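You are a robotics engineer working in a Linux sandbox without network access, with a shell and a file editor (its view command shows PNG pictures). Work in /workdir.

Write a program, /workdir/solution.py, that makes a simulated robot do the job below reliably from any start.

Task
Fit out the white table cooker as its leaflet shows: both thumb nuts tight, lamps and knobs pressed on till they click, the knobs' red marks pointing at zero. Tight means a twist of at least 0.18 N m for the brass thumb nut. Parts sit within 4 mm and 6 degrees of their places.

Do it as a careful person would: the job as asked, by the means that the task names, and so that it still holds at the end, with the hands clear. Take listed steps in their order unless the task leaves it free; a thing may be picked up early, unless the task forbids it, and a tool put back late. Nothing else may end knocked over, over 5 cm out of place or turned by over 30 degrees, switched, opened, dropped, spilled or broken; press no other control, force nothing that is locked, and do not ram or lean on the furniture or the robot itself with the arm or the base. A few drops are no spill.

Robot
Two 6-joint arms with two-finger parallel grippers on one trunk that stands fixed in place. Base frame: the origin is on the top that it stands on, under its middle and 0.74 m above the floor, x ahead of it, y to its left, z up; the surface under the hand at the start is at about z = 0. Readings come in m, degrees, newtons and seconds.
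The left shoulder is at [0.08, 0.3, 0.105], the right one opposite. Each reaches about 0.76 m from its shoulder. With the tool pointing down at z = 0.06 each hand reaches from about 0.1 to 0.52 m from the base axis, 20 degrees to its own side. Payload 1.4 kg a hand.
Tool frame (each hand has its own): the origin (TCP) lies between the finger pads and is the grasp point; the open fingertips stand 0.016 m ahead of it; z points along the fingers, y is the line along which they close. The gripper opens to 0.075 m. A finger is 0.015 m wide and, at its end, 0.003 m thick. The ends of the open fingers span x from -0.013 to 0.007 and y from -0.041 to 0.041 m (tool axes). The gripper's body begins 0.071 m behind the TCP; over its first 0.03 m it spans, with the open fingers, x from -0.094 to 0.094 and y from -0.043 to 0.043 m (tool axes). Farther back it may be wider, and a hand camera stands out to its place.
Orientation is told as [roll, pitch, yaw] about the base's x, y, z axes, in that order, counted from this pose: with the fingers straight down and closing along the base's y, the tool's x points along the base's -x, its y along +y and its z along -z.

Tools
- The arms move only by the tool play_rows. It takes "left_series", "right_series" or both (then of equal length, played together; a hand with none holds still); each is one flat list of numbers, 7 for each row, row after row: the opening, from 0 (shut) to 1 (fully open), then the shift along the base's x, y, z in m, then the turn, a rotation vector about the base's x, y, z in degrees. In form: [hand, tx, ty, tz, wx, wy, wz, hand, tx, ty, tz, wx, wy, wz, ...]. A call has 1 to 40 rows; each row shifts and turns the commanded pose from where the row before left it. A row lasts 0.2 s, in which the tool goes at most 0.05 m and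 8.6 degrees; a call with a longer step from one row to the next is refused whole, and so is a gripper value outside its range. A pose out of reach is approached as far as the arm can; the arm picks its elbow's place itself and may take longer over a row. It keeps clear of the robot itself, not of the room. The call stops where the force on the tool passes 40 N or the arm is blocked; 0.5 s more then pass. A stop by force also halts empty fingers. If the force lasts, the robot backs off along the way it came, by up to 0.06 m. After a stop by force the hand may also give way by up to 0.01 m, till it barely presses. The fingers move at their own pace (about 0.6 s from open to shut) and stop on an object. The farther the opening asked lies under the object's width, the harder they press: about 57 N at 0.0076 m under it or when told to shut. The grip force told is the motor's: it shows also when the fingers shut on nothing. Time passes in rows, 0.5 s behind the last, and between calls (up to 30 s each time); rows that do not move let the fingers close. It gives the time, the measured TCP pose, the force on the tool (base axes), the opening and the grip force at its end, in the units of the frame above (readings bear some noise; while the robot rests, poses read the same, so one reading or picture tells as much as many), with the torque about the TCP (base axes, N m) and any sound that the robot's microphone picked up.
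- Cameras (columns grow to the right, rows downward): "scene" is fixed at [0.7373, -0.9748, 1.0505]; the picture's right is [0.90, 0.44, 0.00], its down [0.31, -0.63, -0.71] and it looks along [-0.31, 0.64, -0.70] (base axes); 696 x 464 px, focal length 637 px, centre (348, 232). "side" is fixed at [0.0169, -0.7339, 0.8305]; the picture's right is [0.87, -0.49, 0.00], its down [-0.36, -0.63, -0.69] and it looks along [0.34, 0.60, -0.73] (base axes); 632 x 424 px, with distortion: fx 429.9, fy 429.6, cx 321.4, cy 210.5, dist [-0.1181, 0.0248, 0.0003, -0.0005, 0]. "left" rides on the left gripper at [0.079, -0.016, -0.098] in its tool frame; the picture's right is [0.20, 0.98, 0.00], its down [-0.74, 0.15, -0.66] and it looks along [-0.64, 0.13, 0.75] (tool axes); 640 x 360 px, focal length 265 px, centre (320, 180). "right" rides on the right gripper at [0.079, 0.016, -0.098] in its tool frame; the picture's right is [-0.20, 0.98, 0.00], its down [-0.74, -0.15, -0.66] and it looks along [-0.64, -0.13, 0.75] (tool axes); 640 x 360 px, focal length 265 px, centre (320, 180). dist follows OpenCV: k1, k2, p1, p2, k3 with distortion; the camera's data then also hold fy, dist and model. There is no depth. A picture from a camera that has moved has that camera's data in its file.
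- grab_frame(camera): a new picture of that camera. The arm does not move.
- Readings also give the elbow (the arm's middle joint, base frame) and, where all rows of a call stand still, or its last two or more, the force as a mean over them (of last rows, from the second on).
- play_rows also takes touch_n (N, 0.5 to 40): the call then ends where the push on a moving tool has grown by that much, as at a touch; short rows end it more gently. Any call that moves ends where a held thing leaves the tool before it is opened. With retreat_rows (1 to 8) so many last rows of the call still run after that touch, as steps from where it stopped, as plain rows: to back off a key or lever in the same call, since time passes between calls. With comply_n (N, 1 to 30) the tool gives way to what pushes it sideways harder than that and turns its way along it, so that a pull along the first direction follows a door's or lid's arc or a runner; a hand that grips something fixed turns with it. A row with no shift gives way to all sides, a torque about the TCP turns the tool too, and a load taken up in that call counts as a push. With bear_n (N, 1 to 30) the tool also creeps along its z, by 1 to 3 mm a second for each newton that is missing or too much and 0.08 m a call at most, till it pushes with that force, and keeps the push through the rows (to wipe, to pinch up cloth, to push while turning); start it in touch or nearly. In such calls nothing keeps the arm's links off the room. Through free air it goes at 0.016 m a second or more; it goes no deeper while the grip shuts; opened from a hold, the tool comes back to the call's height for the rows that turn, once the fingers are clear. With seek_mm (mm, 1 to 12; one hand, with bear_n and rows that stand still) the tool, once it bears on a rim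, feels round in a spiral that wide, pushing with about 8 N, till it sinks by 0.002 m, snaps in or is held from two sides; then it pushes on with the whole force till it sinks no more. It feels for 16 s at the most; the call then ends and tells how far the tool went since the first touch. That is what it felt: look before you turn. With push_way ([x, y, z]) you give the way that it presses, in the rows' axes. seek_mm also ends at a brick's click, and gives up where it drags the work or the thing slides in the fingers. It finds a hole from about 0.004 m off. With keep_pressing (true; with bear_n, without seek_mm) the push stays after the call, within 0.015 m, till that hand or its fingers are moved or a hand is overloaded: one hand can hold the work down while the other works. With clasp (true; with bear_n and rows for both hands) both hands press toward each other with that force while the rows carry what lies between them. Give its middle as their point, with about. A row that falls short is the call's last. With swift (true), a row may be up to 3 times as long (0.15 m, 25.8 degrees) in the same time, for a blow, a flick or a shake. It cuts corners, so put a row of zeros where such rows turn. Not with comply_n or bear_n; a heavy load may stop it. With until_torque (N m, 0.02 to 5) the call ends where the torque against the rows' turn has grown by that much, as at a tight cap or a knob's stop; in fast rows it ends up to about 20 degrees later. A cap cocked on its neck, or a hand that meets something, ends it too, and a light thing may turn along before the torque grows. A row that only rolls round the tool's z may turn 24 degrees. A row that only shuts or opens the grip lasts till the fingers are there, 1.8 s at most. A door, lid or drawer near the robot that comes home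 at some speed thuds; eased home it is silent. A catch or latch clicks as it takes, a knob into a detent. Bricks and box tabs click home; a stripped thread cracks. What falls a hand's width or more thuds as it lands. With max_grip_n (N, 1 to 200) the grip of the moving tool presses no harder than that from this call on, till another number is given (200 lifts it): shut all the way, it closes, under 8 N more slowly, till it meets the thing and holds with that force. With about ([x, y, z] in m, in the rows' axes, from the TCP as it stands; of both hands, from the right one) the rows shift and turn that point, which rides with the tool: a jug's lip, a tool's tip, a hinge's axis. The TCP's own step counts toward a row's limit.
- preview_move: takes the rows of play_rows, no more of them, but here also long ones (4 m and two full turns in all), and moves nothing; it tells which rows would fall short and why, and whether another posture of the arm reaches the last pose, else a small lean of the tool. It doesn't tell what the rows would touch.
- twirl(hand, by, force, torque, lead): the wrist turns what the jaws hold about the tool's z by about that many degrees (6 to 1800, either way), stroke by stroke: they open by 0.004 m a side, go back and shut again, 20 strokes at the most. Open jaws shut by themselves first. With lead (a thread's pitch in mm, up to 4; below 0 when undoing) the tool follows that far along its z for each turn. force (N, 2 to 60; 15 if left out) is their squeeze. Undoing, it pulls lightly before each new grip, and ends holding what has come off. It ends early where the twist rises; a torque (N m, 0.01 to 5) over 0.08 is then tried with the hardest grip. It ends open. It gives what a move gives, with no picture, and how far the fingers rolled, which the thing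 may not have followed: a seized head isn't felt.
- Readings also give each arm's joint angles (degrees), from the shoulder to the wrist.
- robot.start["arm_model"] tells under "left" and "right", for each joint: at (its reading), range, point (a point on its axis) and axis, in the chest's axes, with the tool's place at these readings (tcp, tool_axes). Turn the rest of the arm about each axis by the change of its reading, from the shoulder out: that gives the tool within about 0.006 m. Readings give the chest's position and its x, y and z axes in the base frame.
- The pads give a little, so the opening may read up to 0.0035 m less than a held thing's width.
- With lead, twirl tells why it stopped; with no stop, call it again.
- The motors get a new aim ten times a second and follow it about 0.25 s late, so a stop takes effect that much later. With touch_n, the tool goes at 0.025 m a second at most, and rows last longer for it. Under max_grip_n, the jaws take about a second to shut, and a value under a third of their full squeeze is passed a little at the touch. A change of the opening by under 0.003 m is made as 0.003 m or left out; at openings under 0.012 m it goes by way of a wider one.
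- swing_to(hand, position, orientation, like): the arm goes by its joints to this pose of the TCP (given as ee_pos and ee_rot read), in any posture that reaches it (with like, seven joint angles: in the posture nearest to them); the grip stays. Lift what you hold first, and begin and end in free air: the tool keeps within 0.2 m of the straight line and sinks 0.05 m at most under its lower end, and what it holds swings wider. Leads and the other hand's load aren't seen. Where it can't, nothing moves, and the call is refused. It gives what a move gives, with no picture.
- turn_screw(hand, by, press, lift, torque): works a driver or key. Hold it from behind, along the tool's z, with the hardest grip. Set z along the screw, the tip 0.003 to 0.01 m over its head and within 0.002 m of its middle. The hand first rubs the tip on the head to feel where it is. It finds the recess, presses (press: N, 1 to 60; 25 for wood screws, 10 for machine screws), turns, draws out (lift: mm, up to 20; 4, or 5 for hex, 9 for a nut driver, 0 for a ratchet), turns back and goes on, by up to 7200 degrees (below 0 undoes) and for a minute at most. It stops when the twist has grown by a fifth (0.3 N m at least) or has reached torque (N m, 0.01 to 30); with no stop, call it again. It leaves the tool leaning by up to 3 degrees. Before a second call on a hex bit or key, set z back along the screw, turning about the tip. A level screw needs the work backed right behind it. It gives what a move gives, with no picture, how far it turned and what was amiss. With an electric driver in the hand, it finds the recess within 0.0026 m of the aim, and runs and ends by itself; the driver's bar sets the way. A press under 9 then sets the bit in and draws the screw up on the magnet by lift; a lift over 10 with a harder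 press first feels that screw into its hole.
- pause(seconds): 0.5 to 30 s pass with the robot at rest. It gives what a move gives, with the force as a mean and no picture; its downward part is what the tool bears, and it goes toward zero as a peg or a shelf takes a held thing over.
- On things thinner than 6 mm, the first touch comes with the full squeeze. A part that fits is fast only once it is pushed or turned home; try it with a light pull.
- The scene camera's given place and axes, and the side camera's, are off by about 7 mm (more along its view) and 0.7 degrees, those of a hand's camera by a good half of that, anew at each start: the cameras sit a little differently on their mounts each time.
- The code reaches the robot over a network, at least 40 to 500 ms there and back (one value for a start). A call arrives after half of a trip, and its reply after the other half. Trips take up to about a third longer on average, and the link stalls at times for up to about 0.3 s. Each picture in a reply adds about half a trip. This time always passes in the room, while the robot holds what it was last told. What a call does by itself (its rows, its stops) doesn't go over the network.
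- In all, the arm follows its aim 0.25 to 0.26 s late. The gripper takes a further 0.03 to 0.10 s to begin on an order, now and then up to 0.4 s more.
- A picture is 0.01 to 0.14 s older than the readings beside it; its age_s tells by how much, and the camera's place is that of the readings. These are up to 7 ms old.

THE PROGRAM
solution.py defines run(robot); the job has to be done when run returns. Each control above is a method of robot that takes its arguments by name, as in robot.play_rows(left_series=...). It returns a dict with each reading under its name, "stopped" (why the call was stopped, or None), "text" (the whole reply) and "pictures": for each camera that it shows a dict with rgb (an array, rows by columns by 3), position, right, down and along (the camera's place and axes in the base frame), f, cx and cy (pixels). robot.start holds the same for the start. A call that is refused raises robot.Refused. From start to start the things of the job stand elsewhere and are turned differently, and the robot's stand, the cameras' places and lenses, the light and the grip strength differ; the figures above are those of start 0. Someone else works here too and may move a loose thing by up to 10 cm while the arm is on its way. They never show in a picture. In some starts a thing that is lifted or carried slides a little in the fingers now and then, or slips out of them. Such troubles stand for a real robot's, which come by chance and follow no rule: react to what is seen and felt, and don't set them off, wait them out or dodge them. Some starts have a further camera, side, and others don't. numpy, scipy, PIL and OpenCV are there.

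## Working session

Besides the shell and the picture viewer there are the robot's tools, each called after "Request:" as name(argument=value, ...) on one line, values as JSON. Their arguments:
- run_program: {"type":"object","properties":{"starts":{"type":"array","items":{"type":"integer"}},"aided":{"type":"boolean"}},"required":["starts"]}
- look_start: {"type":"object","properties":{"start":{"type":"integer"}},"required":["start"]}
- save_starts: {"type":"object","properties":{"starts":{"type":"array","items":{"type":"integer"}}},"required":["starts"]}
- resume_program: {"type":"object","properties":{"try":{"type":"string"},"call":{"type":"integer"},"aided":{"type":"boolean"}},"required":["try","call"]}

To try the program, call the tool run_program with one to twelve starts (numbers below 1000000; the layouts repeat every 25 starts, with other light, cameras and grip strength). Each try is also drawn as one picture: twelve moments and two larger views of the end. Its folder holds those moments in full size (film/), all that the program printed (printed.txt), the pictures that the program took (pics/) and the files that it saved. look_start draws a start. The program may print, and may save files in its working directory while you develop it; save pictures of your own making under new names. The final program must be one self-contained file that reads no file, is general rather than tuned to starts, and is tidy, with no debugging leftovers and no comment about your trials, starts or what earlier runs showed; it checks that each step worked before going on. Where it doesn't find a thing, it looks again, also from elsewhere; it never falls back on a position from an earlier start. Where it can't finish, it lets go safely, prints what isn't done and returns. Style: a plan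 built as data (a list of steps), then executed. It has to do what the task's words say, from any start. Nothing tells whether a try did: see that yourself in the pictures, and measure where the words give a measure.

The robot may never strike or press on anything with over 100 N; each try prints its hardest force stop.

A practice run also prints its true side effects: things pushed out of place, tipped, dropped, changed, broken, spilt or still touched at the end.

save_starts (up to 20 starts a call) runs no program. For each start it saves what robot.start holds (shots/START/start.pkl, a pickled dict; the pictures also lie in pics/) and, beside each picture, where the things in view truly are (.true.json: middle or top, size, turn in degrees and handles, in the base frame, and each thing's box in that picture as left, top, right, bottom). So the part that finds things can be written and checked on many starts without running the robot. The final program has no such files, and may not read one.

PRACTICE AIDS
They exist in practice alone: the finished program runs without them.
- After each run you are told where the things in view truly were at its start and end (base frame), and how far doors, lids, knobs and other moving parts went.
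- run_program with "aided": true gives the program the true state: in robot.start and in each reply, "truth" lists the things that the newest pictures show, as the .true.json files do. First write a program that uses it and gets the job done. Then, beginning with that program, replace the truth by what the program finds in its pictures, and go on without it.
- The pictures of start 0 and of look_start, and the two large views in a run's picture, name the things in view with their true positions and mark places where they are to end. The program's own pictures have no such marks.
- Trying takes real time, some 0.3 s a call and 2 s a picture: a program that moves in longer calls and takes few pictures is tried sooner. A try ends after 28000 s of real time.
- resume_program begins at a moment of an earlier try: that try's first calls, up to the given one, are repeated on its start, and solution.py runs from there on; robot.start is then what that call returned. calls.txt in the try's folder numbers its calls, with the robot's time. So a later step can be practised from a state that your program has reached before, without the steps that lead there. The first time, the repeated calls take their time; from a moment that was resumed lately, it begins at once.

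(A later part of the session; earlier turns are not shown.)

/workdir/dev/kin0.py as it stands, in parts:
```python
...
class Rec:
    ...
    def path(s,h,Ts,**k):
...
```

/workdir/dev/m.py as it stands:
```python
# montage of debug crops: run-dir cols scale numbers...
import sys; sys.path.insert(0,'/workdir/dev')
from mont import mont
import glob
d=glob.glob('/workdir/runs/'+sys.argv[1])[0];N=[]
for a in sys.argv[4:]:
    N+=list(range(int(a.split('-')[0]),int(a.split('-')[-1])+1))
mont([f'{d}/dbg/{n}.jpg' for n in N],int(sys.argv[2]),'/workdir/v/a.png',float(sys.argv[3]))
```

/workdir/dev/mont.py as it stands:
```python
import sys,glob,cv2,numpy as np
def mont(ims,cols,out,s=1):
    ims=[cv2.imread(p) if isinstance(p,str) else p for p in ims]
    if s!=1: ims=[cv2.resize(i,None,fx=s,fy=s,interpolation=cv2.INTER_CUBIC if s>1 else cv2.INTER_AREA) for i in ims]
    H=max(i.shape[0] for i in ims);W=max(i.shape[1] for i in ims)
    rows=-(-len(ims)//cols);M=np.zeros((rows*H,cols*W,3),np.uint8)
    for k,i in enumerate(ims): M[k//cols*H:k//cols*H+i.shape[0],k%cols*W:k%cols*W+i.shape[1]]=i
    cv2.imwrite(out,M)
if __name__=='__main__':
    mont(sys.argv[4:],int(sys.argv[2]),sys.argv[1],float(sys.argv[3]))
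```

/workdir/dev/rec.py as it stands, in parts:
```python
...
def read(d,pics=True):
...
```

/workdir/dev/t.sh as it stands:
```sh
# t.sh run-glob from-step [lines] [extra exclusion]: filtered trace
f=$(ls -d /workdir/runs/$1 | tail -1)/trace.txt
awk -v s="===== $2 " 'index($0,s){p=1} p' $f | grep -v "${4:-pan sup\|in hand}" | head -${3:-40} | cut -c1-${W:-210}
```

```bash
cd /workdir; ls runs | tail -12; for s in 76 81 82 83 86 87; do echo "--- $s"; grep "=====" runs/015_start$s/trace.txt | awk '{printf "%s:%s(%s) ", $1,$3,$(NF-2)}'; echo; done; sh dev/t.sh 015_start76 14 70
```

```text
013_start73
014_start51
014_start52
014_start53
014_start56
015_start76
015_start81
015_start82
015_start83
015_start86
015_start87
016_start81
--- 76
66:8(145) 81:9(190) 99:13(228) 114:14(252) 132:15(286) 149:22(323) 165:23(355) 180:end(180) 
--- 81
67:13(126) 85:14(173) 107:15(203) 123:16(252) 139:17(277) 163:18(357) 179:19(381) 209:18(417) 229:19(446) 263:18(500) 278:19(522) 312:18(575) 327:19(598) 357:18(634) 377:19(665) 415:18(729) 432:19(762) 466:18(815) 467:end(467) 
--- 82
66:8(154) 144:9(329) 178:13(392) 194:22(423) 210:23(455) 220:24(474) 236:25(502) 247:end(247) 
--- 83
66:13(120) 81:18(164) 105:19(196) 135:18(238) 150:19(265) 180:18(306) 197:19(332) 227:18(366) 242:19(382) 280:18(452) 295:19(467) 333:18(530) 350:19(555) 388:18(615) 396:18(626) 414:18(652) 432:18(681) 451:18(716) 470:18(752) 489:end(489) 
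--- 86
66:0(120) 83:1(172) 103:1(203) 123:2(234) 145:3(272) 160:4(293) 175:5(313) 207:12(363) 232:end(232) 
--- 87
66:6(153) 101:7(245) 116:8(276) 149:9(337) 258:9(568) 266:9(589) 274:9(608) 282:9(627) 290:9(647) 298:9(660) 306:9(679) 314:9(697) 335:9(743) 343:9(755) 360:12(792) 379:11(829) 380:end(380) 
 114 ===== 14 fit right thumb nut try 1 t 252 real 478
 114 plan thumb nut ['-9.00 right', '1.07 left'] tilt 37
 116 track thumb nut sup 0.86/0.86 n 97 mean 3.3 moved [0.2 -1.1 -0.2 | -0.1 0.0 -0.6] #17
 117 grip off [0.5 -0.6 -0.2 | -0.1 0.2 -0.1]
 118 width 23.7 of 26.0 force 28 [1.5 0.1 1.1 | -0.1 0.2 0.1]
 120 track thumb nut sup 0.64/0.64 n 58 mean 2.4 moved [0.2 0.7 0.4 | 1.5 -0.3 -0.3] #18
 120 goal quality 1.22
 122 track thumb nut sup 0.87/0.87 n 57 mean 2.5 moved [0.1 -0.9 0.2 | -1.2 -0.4 -0.4] #19
 124 dab 0 hover [0.  0.3 0.8] aim [0. 0.] landed [ 0.9  0.8 -0.6] [ 0.1 -0.2  0.1] [-0.1, 0.4, 1.1]
 125 track thumb nut sup 0.84/0.84 n 57 mean 2.1 moved [0.1 -0.8 0.2 | -0.9 -0.3 -0.3] #20
 125 seen [0.7 -0.5 8.5 | 0.2 -0.1 0.1] high 8.6 early 0 
 127 dab 1 hover [ 0.7 -0.3  3.1] aim [-0.25  0.25] landed [-0.6  0.6 -4.4] [0.5 0.1 0. ] [1.1, -1.1, 0.2]
 129 track thumb nut sup 0.82/0.79 n 57 mean 1.5 moved [0.2 -0.5 0.3 | -0.5 -0.4 -0.3] #21
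 129 seen [0.9 2.0 0.8 | 0.2 -0.4 0.4] high 0.9 early 0 IN
 132 track thumb nut sup 0.88/0.86 n 97 mean 3.2 moved [1.3 0.5 -0.5 | -0.0 0.0 -1.1] #22
 132 CHECK right thumb nut [1.3 0.5 -0.5 | -0.0 0.0 -1.1]
 132 ===== 15 tighten right thumb nut try 1 t 286 real 550
 136 stroke right [ -69. -114.]
 138 stroke 0 torque 0.39 [0.02, 0.01, 0.04] grip 12.9 [0.2 -0.2 3.8 | 0.2 0.0 0.1]
 145 track thumb nut sup 0.64/0.64 n 81 mean 2.7 moved [0.2 -0.3 4.1 | -0.0 -0.0 -0.6] #23
 145 CHECK right thumb nut [0.2 -0.3 4.1 | -0.0 -0.0 -0.6]
 149 track thumb nut sup 0.37/0.68 n 89 mean 3.7 moved [0.5 -0.7 3.6 | 0.0 0.0 0.8] #24
 149 CHECK right thumb nut [0.5 -0.7 3.6 | 0.0 0.0 0.8]
 149 ===== 22 fit right knob try 1 t 323 real 612
 149 plan knob ['-9.00 right', '1.14 left'] tilt 30
 152 track knob sup 0.60/0.60 n 131 mean 4.4 moved [-0.6 0.3 -0.1 | 0.1 0.1 5.2] #25
 152 marks knob own 85/33 best 89/29
 153 grip off [0.1 0.7 -0.3 | -0.1 0.1 0.0]
 154 width 32.6 of 34.0 force 27 [0.9 -0.7 1.0 | 0.0 0.0 -0.0]
 156 track knob sup 0.54/0.40 n 77 mean 4.6 moved [0.3 -0.5 0.6 | 0.9 -0.7 -1.3] #26
 156 goal quality 1.29
 158 track knob sup 0.69/0.66 n 56 mean 0.5 moved [-0.3 -0.2 0.5 | -0.7 1.3 1.8] #27
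 160 dab 0 hover [-0.6  0.5  1.9] aim [0. 0.] landed [ 0.3  1.1 -3.5] [0.2 0.1 0.1] [-1.6, 1.9, -0.8]
 162 track knob sup 0.70/0.66 n 74 mean 0.6 moved [0.1 0.2 0.7 | -0.7 -0.3 0.8] #28
 162 seen [0.2 0.6 -0.3 | 0.1 -1.6 -0.9] high 0.1 early 0 IN
 165 track knob sup 0.85/0.84 n 116 mean 2.2 moved [0.1 1.3 -0.0 | -0.0 -0.0 -0.0] #29
 165 CHECK right knob [0.1 1.3 -0.0 | -0.0 -0.0 -0.0]
 165 marks knob own 85/35 best 96/33
 165 ===== 23 press right knob try 1 t 355 real 669
 170 push 8 [0.3 0.6 0.8 | 0.5 0.1 -0.2] [1.2, -0.3, 6.2]
 171 push 13 [-1.7 1.3 -1.6 | 0.6 0.6 -0.2] [0.4, -1.5, 10.9]
 172 HEARD snap
 172 push 17 [-2.6 0.9 -2.8 | 0.5 1.0 -0.3] [-0.6, -0.6, 15.7]
 175 track knob sup 0.85/0.85 n 102 mean 3.6 moved [0.7 -0.1 1.5 | -0.1 -0.0 -7.8] #30
 175 CHECK right knob [0.7 -0.1 1.5 | -0.1 -0.0 -7.8]
 175 marks knob own 159/37 best 159/37
 179 track knob sup 0.68/0.83 n 111 mean 3.8 moved [0.3 -0.0 1.2 | -0.1 -0.0 -8.3] #31
 179 CHECK right knob [0.3 -0.0 1.2 | -0.1 -0.0 -8.3]
 179 marks knob own 171/38 best 171/38
 179 track knob sup 0.85/0.85 n 117 mean 2.7 moved [0.4 1.2 0.2 | -0.1 -0.1 -2.2] #32
 179 CHECK right knob [0.4 1.2 0.2 | -0.1 -0.1 -2.2]
 179 marks knob own 162/36 best 162/36
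 180 ===== end
```

```bash
cd /workdir; sh dev/t.sh 015_start81 15 60; ls start0/pics; ls v | head -50
```

```text
 107 ===== 15 tighten right thumb nut try 1 t 203 real 385
 110 stroke right [ 115. -113.]
 112 stroke 0 torque 0.08 [0.0, 0.07, 0.03] grip 13.2 [0.2 -2.2 -3.3 | -0.0 0.4 -0.2]
 116 stroke 1 torque 0.28 [0.0, -0.01, 0.04] grip 11.0 [0.5 -1.1 -2.3 | 0.3 0.4 0.3]
 123 track thumb nut sup 0.59/0.58 n 89 mean 1.8 moved [0.0 0.2 3.3 | -0.0 0.0 -0.4] #13
 123 CHECK right thumb nut [0.0 0.2 3.3 | -0.0 0.0 -0.4]
 123 ===== 16 fit left thumb nut try 1 t 252 real 476
 123 plan thumb nut ['-9.00 right', '1.48 left'] tilt 0
 126 track thumb nut sup 0.87/0.88 n 88 mean 3.6 moved [-1.4 0.3 -0.0 | -0.0 -0.0 -0.4] #14
 127 grip off [-0.1 -0.6 0.2 | 0.1 -0.1 -0.2]
 128 width 24.8 of 26.0 force 27 [0.1 -0.0 1.2 | -0.1 -0.1 -0.2]
 130 track thumb nut sup 0.83/0.83 n 50 mean 2.1 moved [-0.2 0.1 -0.1 | -0.9 0.1 0.3] #15
 130 goal quality 1.5
 132 track thumb nut sup 0.81/0.83 n 46 mean 2.6 moved [-0.3 0.3 -0.2 | -1.0 0.5 -0.2] #16
 134 dab 0 hover [-0.1  1.3  1.5] aim [0. 0.] landed [-0.1  1.2 -4.1] [0.1 0.4 0.1] [-0.2, 0.3, 0.2]
 136 track thumb nut sup 0.63/0.65 n 51 mean 2.3 moved [-0.2 0.2 -0.4 | -1.4 0.5 -0.0] #17
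 136 seen [0.2 0.6 -0.2 | -0.4 -0.1 0.2] high -0.1 early 0 IN
 139 track thumb nut sup 0.78/0.79 n 82 mean 3.4 moved [-0.1 -0.1 -0.2 | -0.0 -0.0 -0.0] #18
 139 CHECK left thumb nut [-0.1 -0.1 -0.2 | -0.0 -0.0 -0.0]
 139 ===== 17 tighten left thumb nut try 1 t 277 real 523
 142 stroke left [ 117. -117.]
 144 stroke 0 torque -0.10 [-0.03, 0.01, 0.04] grip 9.3 [0.1 1.1 0.8 | 0.2 -0.3 0.4]
 148 stroke 1 torque -0.19 [0.05, 0.01, 0.02] grip 13.6 [-0.8 1.3 -2.6 | 0.2 0.2 0.1]
 152 stroke 2 torque -0.04 [0.04, 0.02, 0.04] grip 13.7 [-1.2 0.3 -1.1 | -0.0 0.1 0.5]
 156 stroke 3 torque 0.17 [-0.15, 0.02, 0.0] grip 14.6 [-2.3 -0.1 -1.6 | 0.1 0.6 0.6]
 163 track thumb nut sup 0.76/0.76 n 88 mean 3.5 moved [-0.1 0.1 2.2 | 0.0 -0.0 -0.5] #19
 163 CHECK left thumb nut [-0.1 0.1 2.2 | 0.0 -0.0 -0.5]
 163 ===== 18 fit orange lamp try 1 t 357 real 672
 163 plan orange lamp ['1.41 right', '0.85 left'] tilt 7
 166 track orange lamp sup 0.70/0.70 n 53 mean 2.1 moved [-1.1 0.3 -0.0 | 0.0 0.0 0.5] #20
 167 grip off [0.3 -0.6 -0.8 | 0.2 -0.1 0.1]
 168 width 14.7 of 15.0 force 28 [0.3 -0.0 -0.2 | 0.2 -0.2 -0.1]
 170 track orange lamp sup 0.79/0.78 n 29 mean 0.9 moved [-0.4 -0.4 0.2 | -0.6 0.8 -0.5] #21
 170 goal quality 1.49
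 172 track orange lamp sup 0.77/0.78 n 38 mean 1.4 moved [-0.5 0.2 -0.0 | 0.4 0.9 -0.6] #22
 174 dab 0 hover [-0.8 -0.1  2.8] aim [0. 0.] landed [ 0.4 -1.3 -4.7] [-0.2  0.2  0.1] [-1.4, -1.3, 0.3]
 176 track orange lamp sup 0.34/0.35 n 18 mean -0.0 moved [-1.2 0.7 -0.1 | 0.7 1.1 0.0] #23
 176 track orange lamp sup 0.50/0.57 n 17 mean 0.6 moved [6.0 -3.5 -0.4 | -2.9 -4.8 0.3] #24
 176 seen [6.5 -3.6 -0.3 | -3.4 -5.9 1.1] high 0.4 early 0 IN
 179 track orange lamp sup 0.44/0.43 n 29 mean 1.1 moved [0.1 0.0 -0.3 | 0.0 0.0 -0.1] #25
 179 CHECK orange lamp [0.1 0.0 -0.3 | 0.0 0.0 -0.1]
 179 ===== 19 press orange lamp try 1 t 381 real 718
 183 push 8 [-1.3 1.4 1.8 | 0.6 0.1 0.2] [0.8, -0.3, 5.1]
 184 push 13 [-2.9 1.5 -0.1 | 0.5 0.6 0.2] [0.9, 0.5, 11.1]
 185 push 17 [-3.2 1.6 -1.2 | 0.5 0.9 0.2] [0.6, 0.6, 13.7]
 186 push 21 [-3.5 1.9 -2.5 | 0.4 1.2 0.3] [0.2, -0.4, 18.2]
 187 push 24 [-3.8 1.1 -3.5 | 0.2 1.5 0.3] [0.4, -0.6, 21.7]
 188 push 27 [-4.7 0.9 -5.5 | -0.2 2.0 0.1] [0.2, 0.1, 24.6]
 191 track orange lamp sup 0.35/0.33 n 18 mean 0.3 moved [0.4 0.6 0.1 | -0.0 0.0 -0.1] #26
 191 CHECK orange lamp [0.4 0.6 0.1 | -0.0 0.0 -0.1]
 195 push 8 [-1.7 4.1 1.7 | 0.9 0.1 0.3] [0.3, 0.9, 5.2]
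 196 push 13 [-3.1 4.1 -0.1 | 0.6 0.8 0.4] [0.0, -0.5, 11.3]
 197 push 17 [-4.0 4.9 -1.1 | 0.5 1.1 0.5] [1.5, -0.4, 14.6]
 198 push 21 [-4.3 4.7 -2.4 | 0.4 1.4 0.5] [1.1, 0.2, 19.5]
 199 push 24 [-5.1 4.2 -4.5 | 0.2 1.7 0.6] [0.4, -1.3, 22.7]
 200 push 27 [-5.3 3.8 -6.9 | -0.1 2.1 0.5] [0.4, 0.0, 23.6]
 203 track orange lamp sup 0.37/0.38 n 25 mean 1.2 moved [-0.6 0.4 1.2 | -0.0 -0.0 -0.0] #27
 203 CHECK orange lamp [-0.6 0.4 1.2 | -0.0 -0.0 -0.0]
 209 inspect orange lamp (np.float64(0.43), '[-0.7 1.3 -1.0 | 4.5 2.8 0.2]', array([-0.049,  0.078,  0.996])) ['#28', '#29', '#30']
 209 TROUBLE the orange lamp does not snap in 
000_left.json
000_left.png
000_right.json
000_right.png
000_scene.json
000_scene.png
000_side.json
000_side.png
a.png
b.png
c.png
h0.png
h10.png
h15.png
h20.png
h5.png
layouts.txt
m0.png
m12.png
m18.png
m24.png
m6.png
```

View /workdir/start0/pics/000_scene.png

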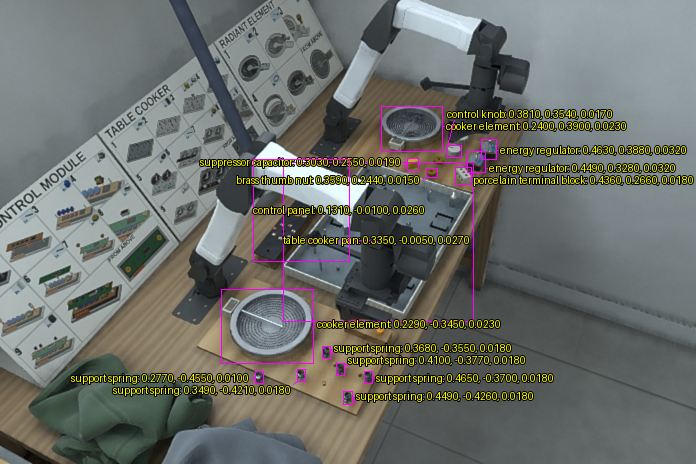

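```bash
cd /workdir; grep -il "twirl\|twist" runs/01[2-4]*/*.txt | head -20; grep -ih "twirl\|twist" runs/01[2-4]*/trace.txt runs/01[2-4]*/printed.txt 2>/dev/null | cut -c1-330 | head -40
```

```text
runs/013_start51/calls.txt
runs/013_start51/trace.txt
runs/013_start57/calls.txt
runs/013_start57/trace.txt
runs/013_start67/calls.txt
runs/013_start67/trace.txt
 105 twirl 253.2 [0.5 -1.7 -0.7 | -6.2 4.1 -178.8] None  ['stopped', 'text', 't', 'left_ee_pos', 'left_ee_rot', 'left_contact_force', 'left_mean force', 'left_moment', 'left_grip_width', 'left_grip_force', 'left_joint angles', 'left_elbow', 'right_ee_pos', 'right_ee_rot', 'right_contact_force', 'right_mean force', 'right_moment'
 107 twirl 317.2 [0.0 -0.5 4.5 | 5.0 -3.1 155.7] None  
 109 twirl 378.4 [0.5 -2.2 10.7 | 4.4 -1.9 160.9] None  
 111 twirl 382.2 [-0.4 -1.4 9.1 | 4.7 -1.9 160.3] the arm has no room for the strokes  
 113 twirl 384.9 [-0.4 -1.4 9.2 | 4.7 -1.9 160.3] the arm has no room for the strokes  
 115 twirl 387.7 [-0.4 -1.4 9.2 | 4.7 -1.9 160.3] the arm has no room for the strokes  
 117 twirl 390.5 [-0.3 -1.5 9.1 | 4.6 -1.8 160.3] the arm has no room for the strokes  
 119 twirl 393.4 [-0.3 -1.5 9.1 | 4.6 -1.8 160.3] the arm has no room for the strokes  
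 133 twirl 293.1 [-0.7 1.4 1.3 | -0.5 0.6 1.7] None  ['stopped', 'text', 't', 'left_ee_pos', 'left_ee_rot', 'left_contact_force', 'left_mean force', 'left_moment', 'left_grip_width', 'left_grip_force', 'left_joint angles', 'left_elbow', 'right_ee_pos', 'right_ee_rot', 'right_contact_force', 'right_mean force', 'right_moment', 'r
 135 twirl 346.2 [-1.8 1.6 -3.8 | -1.3 0.0 4.5] None  
 137 twirl 411.2 [0.0 1.5 -5.7 | -0.1 -0.9 -31.6] None  
 139 twirl 453.8 [12.7 13.0 -5.0 | -2.3 -4.7 99.3] the grip shut on nothing  
 141 twirl 456.2 [12.7 13.0 -5.0 | -2.3 -4.7 99.3] the jaws are shut, and hold nothing  
 143 twirl 458.6 [12.7 13.0 -5.0 | -2.3 -4.7 99.3] the jaws are shut, and hold nothing  
 145 twirl 461.0 [12.7 13.0 -5.0 | -2.3 -4.7 99.3] the jaws are shut, and hold nothing  
 147 twirl 463.4 [12.7 13.0 -5.0 | -2.3 -4.7 99.3] the jaws are shut, and hold nothing  
 113 twirl 314.3 [2.8 3.1 -4.0 | -0.4 -1.3 3.7] None  ['stopped', 'text', 't', 'left_ee_pos', 'left_ee_rot', 'left_contact_force', 'left_mean force', 'left_moment', 'left_grip_width', 'left_grip_force', 'left_joint angles', 'left_elbow', 'right_ee_pos', 'right_ee_rot', 'right_contact_force', 'right_mean force', 'right_moment', '
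 115 twirl 377.2 [1.2 3.2 -5.8 | -0.3 -1.7 7.6] None  
 117 twirl 441.5 [4.0 2.9 -4.9 | 2.1 -0.1 -90.5] None  
 119 twirl 521.0 [0.3 0.2 -6.5 | -0.1 -1.6 14.2] the twist at the wrist rose to the torque asked for  
```

```bash
cd /workdir; sh dev/t.sh 015_start87 9 120 "pan sup\|in hand\|dab\|marks" | cut -c1-190
```

```text
 149 ===== 9 fit left regulator try 1 t 337 real 626
 155 inspect energy regulator (np.float64(0.69), '[-0.1 -0.2 0.4 | -0.4 -0.2 -0.4]', array([0.296, 0.083, 0.952])) ['#25', '#26', '#27']
 155 plan energy regulator ['-9.00 right', '1.01 left'] tilt 36
 157 track energy regulator sup 0.93/0.93 n 188 mean 5.4 moved [-0.9 0.2 0.1 | -0.0 -0.0 0.2] #28
 158 grip off [-1.9 1.2 3.5 | 0.4 -0.0 0.3]
 160 grip off [0.2 1.5 -0.3 | -0.0 -0.0 0.0]
 161 width 33.6 of 34.0 force 27 [-0.4 0.5 0.6 | -0.1 -0.0 0.1]
 163 track energy regulator sup 0.92/0.92 n 115 mean 5.1 moved [0.1 -0.3 0.2 | -1.7 0.7 0.6] #29
 163 goal quality 1.15
 165 track energy regulator sup 0.93/0.93 n 72 mean 1.8 moved [0.1 0.5 0.1 | 2.1 -0.9 -0.2] #30
 168 track energy regulator sup 0.94/0.93 n 70 mean 2.2 moved [0.1 0.5 0.1 | 2.1 -0.8 -0.2] #31
 168 seen [3.0 0.3 16.1 | -0.9 -0.5 0.3] high 16.6 early 0 
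 181 track energy regulator sup 0.91/0.90 n 75 mean 2.0 moved [0.1 0.4 0.1 | 1.8 -0.9 -0.1] #32
 181 seen [1.4 0.4 14.4 | -0.0 -1.4 0.2] high 14.8 early 0 
 194 track energy regulator sup 0.93/0.92 n 72 mean 2.1 moved [0.1 0.4 0.1 | 2.0 -0.9 -0.1] #33
 194 seen [0.5 0.2 15.0 | -0.0 -2.4 -0.1] high 15.7 early 0 
 207 track energy regulator sup 0.93/0.93 n 72 mean 2.3 moved [0.1 0.5 0.1 | 2.1 -0.9 -0.1] #34
 207 seen [-1.9 -0.3 14.8 | -0.1 -0.8 -0.3] high 15.1 early 0 
 220 track energy regulator sup 0.93/0.92 n 72 mean 1.7 moved [0.1 0.5 0.1 | 2.1 -0.9 -0.1] #35
 220 seen [-2.1 -0.0 10.7 | 2.4 -0.5 -0.4] high 11.7 early 0 
 233 track energy regulator sup 0.93/0.91 n 85 mean 1.8 moved [0.0 0.3 -0.2 | 1.9 -0.8 -0.1] #36
 233 seen [-4.9 -0.8 15.0 | -0.3 -0.4 -0.4] high 15.3 early 0 
 235 stopover 1.0 [0.33  0.125 0.008]
 240 track energy regulator sup 0.06/0.14 n 114 mean -0.2 moved [-16.0 1.9 0.0 | 0.0 0.0 -2.5] #37
 246 inspect energy regulator None ['#38', '#39', '#40']
 258 rescan [0.33  0.125] missing [] ['#41', '#42', '#43', '#44', '#45', '#46']
 258 TROUBLE the energy regulator was not where it had been 
 258 ===== 9 fit left regulator try 2 t 568 real 1171
 258 plan energy regulator ['-9.00 right', '1.49 left'] tilt 0
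 260 track energy regulator sup 0.15/0.78 n 209 mean 1.4 moved [11.6 0.1 0.0 | 0.2 -0.0 7.8] #47
 261 grip off [12.1 26.9 -25.3 | -4.8 3.5 1.7]
 263 grip off [8.1 20.4 -14.4 | -4.3 2.5 0.3]
 265 grip off [5.4 18.5 -14.3 | -3.9 2.0 0.2]
 266 TROUBLE the fingers do not get down round the energy regulator 
 266 ===== 9 fit left regulator try 3 t 589 real 1209
 266 plan energy regulator ['-9.00 right', '1.39 left'] tilt 23
 268 track energy regulator sup 0.04/0.77 n 194 mean 1.4 moved [12.8 -10.4 0.0 | -0.0 0.0 -5.4] #48
 269 grip off [25.6 -22.9 -23.6 | 2.3 7.8 1.7]
 271 grip off [14.5 -19.6 -10.3 | 2.9 5.9 2.1]
 273 grip off [8.6 -17.4 -12.6 | 2.2 3.7 2.0]
 274 TROUBLE the fingers do not get down round the energy regulator 
 274 ===== 9 fit left regulator try 4 t 608 real 1249
 274 plan energy regulator ['-9.00 right', '1.20 left'] tilt 0
 276 track energy regulator sup 0.11/0.83 n 182 mean 1.3 moved [13.9 -0.3 0.1 | 0.2 0.0 2.3] #49
 277 grip off [11.9 26.0 -25.6 | -4.8 3.5 1.1]
 279 grip off [7.8 21.4 -14.1 | -4.3 2.0 0.4]
 281 grip off [5.3 21.8 -14.4 | -4.6 1.7 0.8]
 282 TROUBLE the fingers do not get down round the energy regulator 
 282 ===== 9 fit left regulator try 5 t 627 real 1286
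 282 plan energy regulator ['-9.00 right', '1.19 left'] tilt 8
 284 track energy regulator sup 0.03/0.60 n 207 mean 2.1 moved [10.5 -10.9 0.0 | 0.0 0.0 13.2] #50
 285 grip off [16.5 -21.9 -24.3 | 1.8 5.0 0.3]
 287 grip off [17.8 -27.5 -23.1 | 3.9 5.5 0.4]
 289 grip off [11.2 -23.2 -13.2 | 3.8 4.0 0.5]
 290 TROUBLE the fingers do not get down round the energy regulator 
 290 ===== 9 fit left regulator try 6 t 647 real 1322
 290 plan energy regulator ['-9.00 right', '1.11 left'] tilt 0
 292 track energy regulator sup 0.08/0.26 n 297 mean 0.9 moved [18.6 -1.5 -0.0 | -0.1 0.1 -7.1] #51
 293 grip off [1.6 -19.0 -13.5 | 2.6 1.9 -0.7]
 295 grip off [3.6 -25.7 -13.6 | 4.1 2.6 -0.7]
 297 grip off [3.6 -26.2 -14.0 | 4.7 2.7 -0.5]
 298 TROUBLE the fingers do not get down round the energy regulator 
 298 ===== 9 fit left regulator try 7 t 660 real 1351
 298 plan energy regulator ['-9.00 right', '0.89 left'] tilt 0
 300 track energy regulator sup 0.09/0.86 n 165 mean 0.4 moved [17.2 1.7 0.2 | 0.1 -0.0 4.0] #52
 301 grip off [5.0 30.5 -14.4 | -5.9 0.5 1.5]
 303 grip off [3.9 30.8 -14.3 | -6.0 0.9 1.1]
 305 grip off [2.8 30.8 -14.6 | -6.4 0.8 0.6]
 306 TROUBLE the fingers do not get down round the energy regulator 
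 306 ===== 9 fit left regulator try 8 t 679 real 1389
 306 plan energy regulator ['-9.00 right', '0.90 left'] tilt 0
 308 track energy regulator sup 0.55/0.74 n 227 mean 1.6 moved [0.4 -2.5 0.0 | -0.3 0.1 -3.2] #53
 309 grip off [1.0 -9.5 -12.0 | 0.4 1.8 -0.4]
 311 grip off [1.3 -15.3 -13.0 | 2.4 2.1 -0.5]
 313 grip off [-1.0 -15.1 -13.0 | 2.1 1.1 -0.1]
 314 TROUBLE the fingers do not get down round the energy regulator 
 314 ===== 9 fit left regulator try 9 t 697 real 1425
 314 plan energy regulator ['-9.00 right', '0.59 left', '0.75 right', '0.75 left'] tilt 30
 317 track energy regulator sup 0.15/0.81 n 226 mean 0.8 moved [-8.8 -2.5 -0.4 | 0.3 -0.2 -13.7] #54
 318 grip off [-1.0 -0.1 1.8 | -0.2 -0.2 -0.1]
 319 width 33.6 of 34.0 force 28 [-0.8 -0.1 1.9 | -0.1 -0.1 0.2]
 321 track energy regulator sup 0.84/0.84 n 139 mean 1.8 moved [-0.2 -0.2 0.8 | -0.5 0.9 0.4] #55
 321 goal quality -9.0
 321 stopover 1.0 [0.33  0.125 0.008]
 326 track energy regulator sup 0.79/0.65 n 247 mean 0.5 moved [-0.9 1.3 -0.2 | -0.1 0.3 -0.1] #56
 326 plan energy regulator ['-9.00 right', '1.38 left'] tilt 22
 329 track energy regulator sup 0.84/0.83 n 202 mean 1.3 moved [0.4 1.0 -0.0 | 0.1 0.0 -0.1] #57
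 330 grip off [-2.4 9.3 -14.8 | -0.8 0.1 0.8]
 332 grip off [-5.2 17.3 -14.4 | -2.9 -0.6 1.5]
 334 grip off [-6.0 21.0 -14.0 | -3.2 -0.7 1.7]
 335 TROUBLE the fingers do not get down round the energy regulator 
 335 ===== 9 fit left regulator try 10 t 743 real 1517
 335 plan energy regulator ['-9.00 right', '1.09 left'] tilt 22
 337 track energy regulator sup 0.12/0.81 n 193 mean 1.5 moved [-15.3 10.8 0.3 | 0.2 -0.1 -0.3] #58
 338 grip off [5.4 9.5 5.5 | -2.6 -0.3 1.1]
 340 grip off [4.7 10.3 5.9 | -2.7 -0.4 1.0]
 342 grip off [3.6 2.3 6.6 | -0.8 0.0 0.2]
 343 TROUBLE the fingers do not get down round the energy regulator 
 343 ===== 9 fit left regulator try 11 t 755 real 1545
 343 plan energy regulator ['-9.00 right', '1.04 left'] tilt 23
 345 track energy regulator sup 0.24/0.86 n 161 mean 1.0 moved [-5.3 2.9 -0.0 | -0.0 0.0 7.2] #59
 346 grip off [-2.6 -1.1 -2.5 | -0.1 -0.2 0.3]
 348 grip off [-0.5 -0.8 -0.0 | -0.1 -0.1 -0.0]
 349 width 33.6 of 34.0 force 28 [0.4 -1.8 0.4 | 0.3 0.1 0.1]
 351 track energy regulator sup 0.83/0.82 n 93 mean 0.8 moved [0.2 -0.4 0.3 | -1.1 0.2 -0.1] #60
 351 goal quality 1.38
 353 track energy regulator sup 0.86/0.77 n 92 mean 1.3 moved [-0.1 0.8 0.7 | 2.4 -0.5 -0.3] #61
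 357 track energy regulator sup 0.88/0.50 n 91 mean 1.5 moved [-0.2 0.7 0.7 | 2.0 -0.4 -0.3] #62
 357 seen [-0.0 -0.7 1.9 | -0.2 0.1 0.1] high 2.1 early 0 IN
 360 track energy regulator sup 0.78/0.50 n 141 mean 1.1 moved [-0.7 0.5 0.0 | 0.0 -0.0 0.3] #63
 360 CHECK left regulator [-0.7 0.5 0.0 | 0.0 -0.0 0.3]
 360 ===== 12 fit left element try 1 t 792 real 1630
 360 plan element ['-9.00 right', '1.50 left'] tilt 0
 362 track element sup 0.77/0.77 n 179 mean 5.3 moved [0.6 -0.4 0.3 | -0.4 0.0 1.4] #64
 363 grip off [-0.9 -1.3 0.8 | -0.1 -0.3 -0.2]
 364 width 14.6 of 14.0 force 58 [-0.4 -1.1 0.6 | -0.1 -0.2 -0.2]
 366 track element sup 0.62/0.20 n 148 mean 4.6 moved [2.5 -2.2 -1.4 | -1.0 -1.3 3.5] #65
 366 goal quality 1.44
 368 track element sup 0.59/0.25 n 154 mean 3.2 moved [2.3 -2.5 -1.6 | -1.1 -1.5 2.2] #66
 372 track element sup 0.64/0.45 n 155 mean 3.2 moved [2.6 -2.5 -1.5 | -0.8 -1.3 3.7] #67
```

```bash
cd /workdir; export OMP_NUM_THREADS=1; python3 dev/m.py 015_start87 6 0.9 28-40 47-57; grep -n "dab\|pan sup\|PAN" runs/015_start87/trace.txt | sed -n 12,60p | cut -c1-170
```

```text
74: 128 dab 0 hover [-2.4 -3.   1.3] aim [0. 0.] landed [-1.4 -3.3  1.9] [-0.1 -0.8 -0.3] [-0.9, 0.9, 1.9]
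75: 129 pan sup 0.73 n 205 [-0.1 -0.4 0.3 | 0.0 -0.1 -0.1]
79: 131 dab 1 hover [-0.8 -2.5  1.1] aim [0. 0.] landed [-0.3 -2.5  1.6] [-0.2 -1.1 -0.3] [0.1, -0.5, 3.5]
80: 133 dab 2 hover [2.2 1.1 6.5] aim [0. 0.] landed [0.6 1.1 1.1] [ 0.1 -0.2 -0. ] [-1.3, -0.2, 1.7]
81: 135 dab 3 hover [0.2 0.8 0.7] aim [-0.25 -0.25] landed [0.4 0.6 1.3] [ 0.  -0.2 -0.1] [1.0, -0.5, 3.2]
82: 137 dab 4 hover [0.4 1.  0.6] aim [-0.5  -0.25] landed [0.5 0.1 1.3] [-0.2 -0.2  0.2] [-0.7, -0.5, 2.8]
83: 139 dab 5 hover [0.6 0.6 0.8] aim [-0.75 -0.25] landed [-1.2  0.5  1.4] [-0.1  0.2  0. ] [-1.9, 1.2, 2.3]
84: 141 dab 6 hover [-1.1 -0.1  0.6] aim [-0.25 -0.75] landed [ 0.1 -0.5  1.2] [-0.1 -0.1  0. ] [-1.3, 0.4, 2.2]
85: 142 pan sup 0.72 n 202 [-1.0 -1.3 0.1 | -0.0 -0.0 -0.3]
89: 144 dab 7 hover [ 0.9  0.3 -0.8] aim [-0.5  -0.25] landed [-0.1  0.3 -4.8] [0.3 0.3 0.1] [-1.6, 2.5, -0.9]
90: 146 pan sup 0.66 n 173 [-1.0 -1.3 -0.7 | 0.1 0.1 -0.3]
94: 149 pan sup 0.79 n 268 [-0.8 -0.4 -0.7 | -0.2 -0.0 -0.1]
109: 165 pan sup 0.80 n 252 [0.4 0.4 0.1 | 0.0 -0.1 -0.0]
112: 167 dab 0 hover [1.4 0.9 8.2] aim [0. 0.] landed [ 2.3 -0.9  9.5] [-1.  -0.5  0.2] [-3.2, 1.4, 7.4]
113: 168 pan sup 0.74 n 227 [-0.3 -0.7 -0.5 | 0.0 -0.1 -0.2]
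117: 170 dab 1 hover [ 2.8  1.7 10.3] aim [0. 0.] landed [ 2.8  2.  10.4] [-1.3 -0.5  0.5] [-4.4, 2.0, 10.4]
118: 172 dab 2 hover [2.9 1.8 9.9] aim [0. 0.] landed [ 2.8  1.9 10.5] [-1.2 -1.   0.6] [-1.0, 4.6, 10.9]
119: 174 dab 3 hover [2.5 1.8 9.4] aim [0. 0.] landed [ 2.5  2.  10.4] [-1.1 -1.2  0.6] [-1.6, 4.9, 12.4]
120: 176 dab 4 hover [ 2.6  1.9 10. ] aim [0. 0.] landed [ 2.1  1.8 10.9] [-1.4 -1.3  0.4] [0.5, 4.8, 13.9]
121: 178 dab 5 hover [2.1 1.6 9.5] aim [0. 0.] landed [1.6 1.5 9. ] [-0.4 -1.1  0.2] [-0.9, 5.5, 14.4]
122: 180 dab 6 hover [1.6 1.  8.2] aim [0. 0.] landed [1.3 0.9 8.2] [ 0.2 -1.3  0.2] [-0.1, 6.3, 14.7]
123: 181 pan sup 0.83 n 191 [-0.4 -0.2 -0.7 | -0.0 -0.0 -0.1]
127: 183 dab 7 hover [1.6 0.2 8.4] aim [-0.25  0.  ] landed [1.6 0.4 9.7] [-1.1 -0.9  0.4] [-0.4, 6.0, 16.8]
128: 185 dab 8 hover [1.6 0.2 9.4] aim [-0.25  0.  ] landed [1.3 0.3 9.3] [-0.5 -2.1  0.2] [0.7, 8.2, 16.6]
129: 187 dab 9 hover [1.3 0.2 9. ] aim [-0.25  0.  ] landed [1.4 0.2 9. ] [-0.5 -1.4  0.3] [2.2, 7.8, 16.4]
130: 189 dab 10 hover [1.6 0.1 9.4] aim [-0.5  0. ] landed [ 0.7 -0.5  9.9] [-1.1 -1.3  0.3] [2.0, 9.3, 17.4]
131: 191 dab 11 hover [ 1.2 -0.2  8.9] aim [-0.5   0.25] landed [ 0.4 -0.3  9.3] [-0.6 -1.8  0.1] [1.8, 10.2, 18.7]
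132: 193 dab 12 hover [ 0.8 -0.3 10. ] aim [-0.75  0.25] landed [-0.3 -0.3  8.9] [-0.2 -2.1 -0.1] [1.5, 8.6, 18.9]
133: 194 pan sup 0.76 n 216 [-1.0 -0.6 -0.8 | -0.1 0.2 -0.2]
137: 196 dab 13 hover [ 0.6 -0.3  9.7] aim [-0.75 -0.25] landed [ 0.3 -0.2  9.7] [-0.4 -2.4  0. ] [3.8, 8.2, 17.4]
138: 198 dab 14 hover [ 0.3 -0.2  9.4] aim [-1.  0.] landed [-0.   0.2  9.3] [-0.6 -1.   0.1] [3.4, 7.8, 16.8]
139: 200 dab 15 hover [ 0.5 -0.1 10. ] aim [-1.   -0.25] landed [-0.7 -0.2  8.9] [-0.4 -1.1 -0.2] [2.0, 8.5, 18.3]
140: 202 dab 16 hover [-0.7 -0.4  9.7] aim [-0.75  1.25] landed [-1.7 -0.1  8.8] [-0.3 -0.8 -0.1] [1.4, 7.8, 16.8]
141: 204 dab 17 hover [-1.3 -0.4  9.9] aim [-0.5  1.5] landed [-1.9 -0.4  8.6] [-0.2 -0.9 -0.1] [2.3, 8.4, 16.9]
142: 206 dab 18 hover [-1.  -0.4  9.3] aim [-0.5  1.5] landed [-2.4 -0.1  8.9] [-0.2 -0.8 -0.2] [-1.3, 4.8, 15.3]
143: 207 pan sup 0.77 n 241 [-1.4 -0.4 -0.7 | -0.0 0.2 -0.1]
147: 209 dab 19 hover [-1.8 -0.3  8.6] aim [-0.25  1.25] landed [-2.  -0.5  8.7] [-0.  -0.4 -0.3] [-1.9, 7.3, 15.2]
148: 211 dab 20 hover [-1.6 -0.5  8.7] aim [-0.25  1.25] landed [-1.8 -0.2  8.3] [ 0.1 -0.5 -0.2] [-0.7, 7.8, 15.4]
149: 213 dab 21 hover [-1.6 -0.2  8.2] aim [-0.25  1.25] landed [-2.1 -0.   8.1] [ 0.4 -0.2 -0.4] [-2.6, 5.5, 17.1]
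150: 215 dab 22 hover [-2.  -0.5  8. ] aim [-0.25  1.25] landed [-1.9 -0.2  7.1] [ 1.  -0.2 -0.4] [-1.7, 5.3, 14.4]
151: 217 dab 23 hover [-1.9 -0.3  6.9] aim [-0.25  1.25] landed [-1.9 -0.3  6.1] [ 1.5 -0.5 -0.4] [-2.0, 6.2, 14.4]
152: 219 dab 24 hover [-1.9 -0.4  5.9] aim [-0.25  1.25] landed [-1.7 -0.1  4.6] [ 2.4 -0.6 -0.4] [-1.2, 5.9, 13.7]
153: 220 pan sup 0.77 n 216 [-1.1 -0.4 -0.8 | 0.0 0.1 -0.1]
157: 222 dab 25 hover [-2.5  0.   4.5] aim [-0.25  1.25] landed [-2.7  0.2  3.5] [ 2.9 -0.7 -0.6] [-1.7, 5.9, 12.3]
158: 224 dab 26 hover [-2.4  0.   3.2] aim [-0.25  1.25] landed [-2.2  0.2  2.5] [ 3.4 -0.7 -0.5] [0.0, 5.6, 13.2]
159: 226 dab 27 hover [-2.3  0.1  2.6] aim [-0.25  1.25] landed [-2.1 -0.2  2.8] [ 3.5 -0.8 -0.1] [0.0, 6.6, 12.1]
160: 228 dab 28 hover [-4.7 -2.2  9.8] aim [-0.25  1.25] landed [-3.8 -2.6  7. ] [ 0.9 -0.9 -0.6] [-2.2, 4.6, 15.4]
161: 230 dab 29 hover [-5.  -2.3 11.3] aim [-0.25  1.25] landed [-4.5 -2.5  7.8] [ 0.6 -0.6 -0.5] [-3.9, 3.7, 16.5]
162: 232 dab 30 hover [-5.5 -1.8 12.1] aim [-0.25  1.25] landed [-5.1 -2.1  8.8] [-0.1 -0.6 -0.6] [-4.9, 2.6, 16.4]
```

View /workdir/v/a.png

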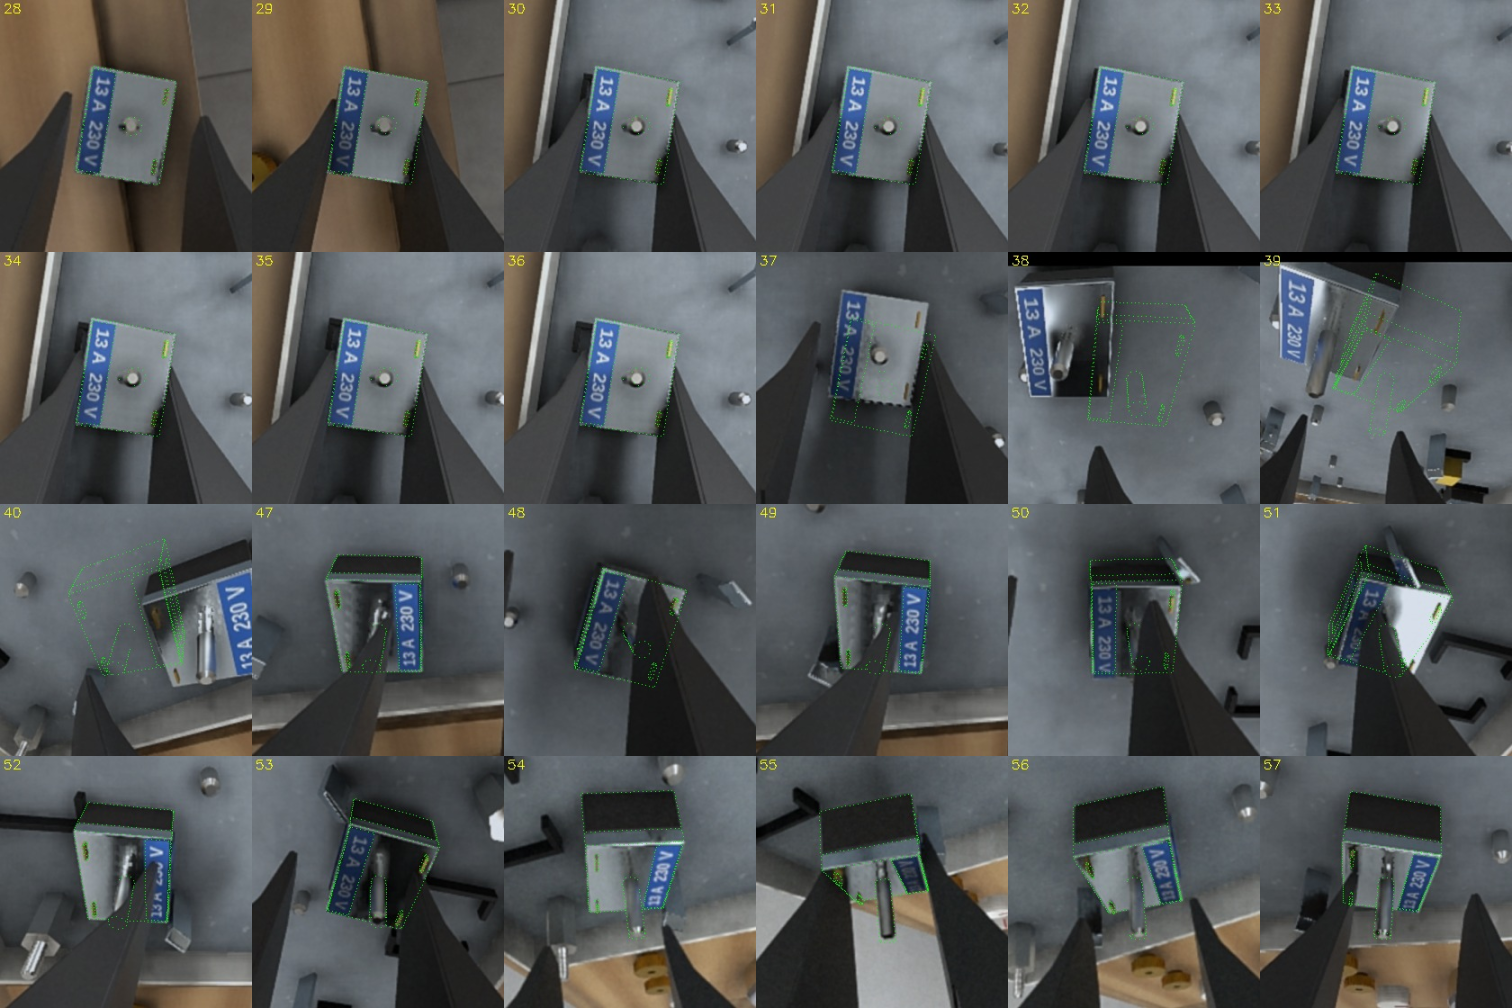

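```bash
cd /workdir; export OMP_NUM_THREADS=1; ls runs/015_start87/pics | sed -n 38,60p | tr '\n' ' '; ls runs/015_start87/film; cat > /tmp/a.py <<'E'
import sys; sys.path.insert(0,'/workdir/dev')
from lib import *
import rec
L=rec.read('/workdir/runs/015_start87')
print(type(L),len(L)); 
for e in L[163:170]: print({k:(v if k!='reply' else None) for k,v in e.items()} if isinstance(e,dict) else [type(x) for x in e])
E
cat dev/rec.py
```

```text
044_right.png 049_left.json 049_left.png 051_left.json 051_left.png 054_left.json 054_left.png 056_left.json 056_left.png 059_left.json 059_left.png 061_left.json 061_left.png 064_left.json 064_left.png 066_left.json 066_left.png 069_left.json 069_left.png 071_left.json 071_left.png 074_left.json 074_left.png 00_0s.png
01_35s.png
02_63s.png
03_107s.png
04_140s.png
05_198s.png
06_253s.png
07_315s.png
08_397s.png
09_550s.png
10_686s.png
11_834s.png
# logging wrapper round the robot (development only)
import pickle,cv2,numpy as np,time
class Log:
    def __init__(s,robot,path='log.pkl'):
        s._r=robot;s.start=robot.start;s.Refused=robot.Refused;s._f=open(path,'wb');s.n=0;s._put('start',{},robot.start)
    def _put(s,n,k,r):
        r=dict(r)
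        if 'pictures' in r: r['pictures']={c:{**p,'rgb':cv2.imencode('.png',np.asarray(p['rgb']),[cv2.IMWRITE_PNG_COMPRESSION,1])[1]} for c,p in r['pictures'].items()}
        pickle.dump((n,k,r),s._f);s._f.flush()
    def note(s,**k): s._put('note',k,{})
    def __getattr__(s,n):
        def f(**k):
            try: r=getattr(s._r,n)(**k)
            except s.Refused as e: s._put(n,k,{'refused':str(e)});raise
            s.n+=1;s._put(n,k,r);return r
        return f
def read(d,pics=True):
    out=[]
    with open(d+'/log.pkl','rb') as f:
        while True:
            try: n,k,r=pickle.load(f)
            except Exception: break
            if pics:
                for p in r.get('pictures',{}).values(): p['rgb']=cv2.imdecode(p['rgb'],1)
            out.append((n,k,r))
    return out
```

```bash
cd /workdir; export OMP_NUM_THREADS=1; python3 - <<'E'
import sys; sys.path.insert(0,'/workdir/dev')
from mont import mont
import cv2
d='/workdir/runs/015_start87/'
a=cv2.imread(d+'pics/168_left.png');b=cv2.imread(d+'pics/220_left.png');c=cv2.imread(d+'film/08_397s.png');print(c.shape)
import numpy as np
g=lambda i:(255*(i/255.)**.6).astype(np.uint8)
cv2.imwrite('/tmp/1.png',g(a));cv2.imwrite('/tmp/2.png',g(b))
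mont(['/tmp/1.png','/tmp/2.png',d+'film/08_397s.png',d+'film/09_550s.png'],2,'/workdir/v/a.png',1.2)
E
```

```text
(400, 640, 3)[ WARN:0@0.018] global loadsave.cpp:275 findDecoder imread_('/workdir/runs/015_start87/pics/168_left.png'): can't open/read file: check file path/integrity
[ WARN:0@0.018] global loadsave.cpp:275 findDecoder imread_('/workdir/runs/015_start87/pics/220_left.png'): can't open/read file: check file path/integrity
Traceback (most recent call last):
  File "<stdin>", line 8, in <module>
  File "<stdin>", line 7, in <lambda>
TypeError: unsupported operand type(s) for /: 'NoneType' and 'float'
```

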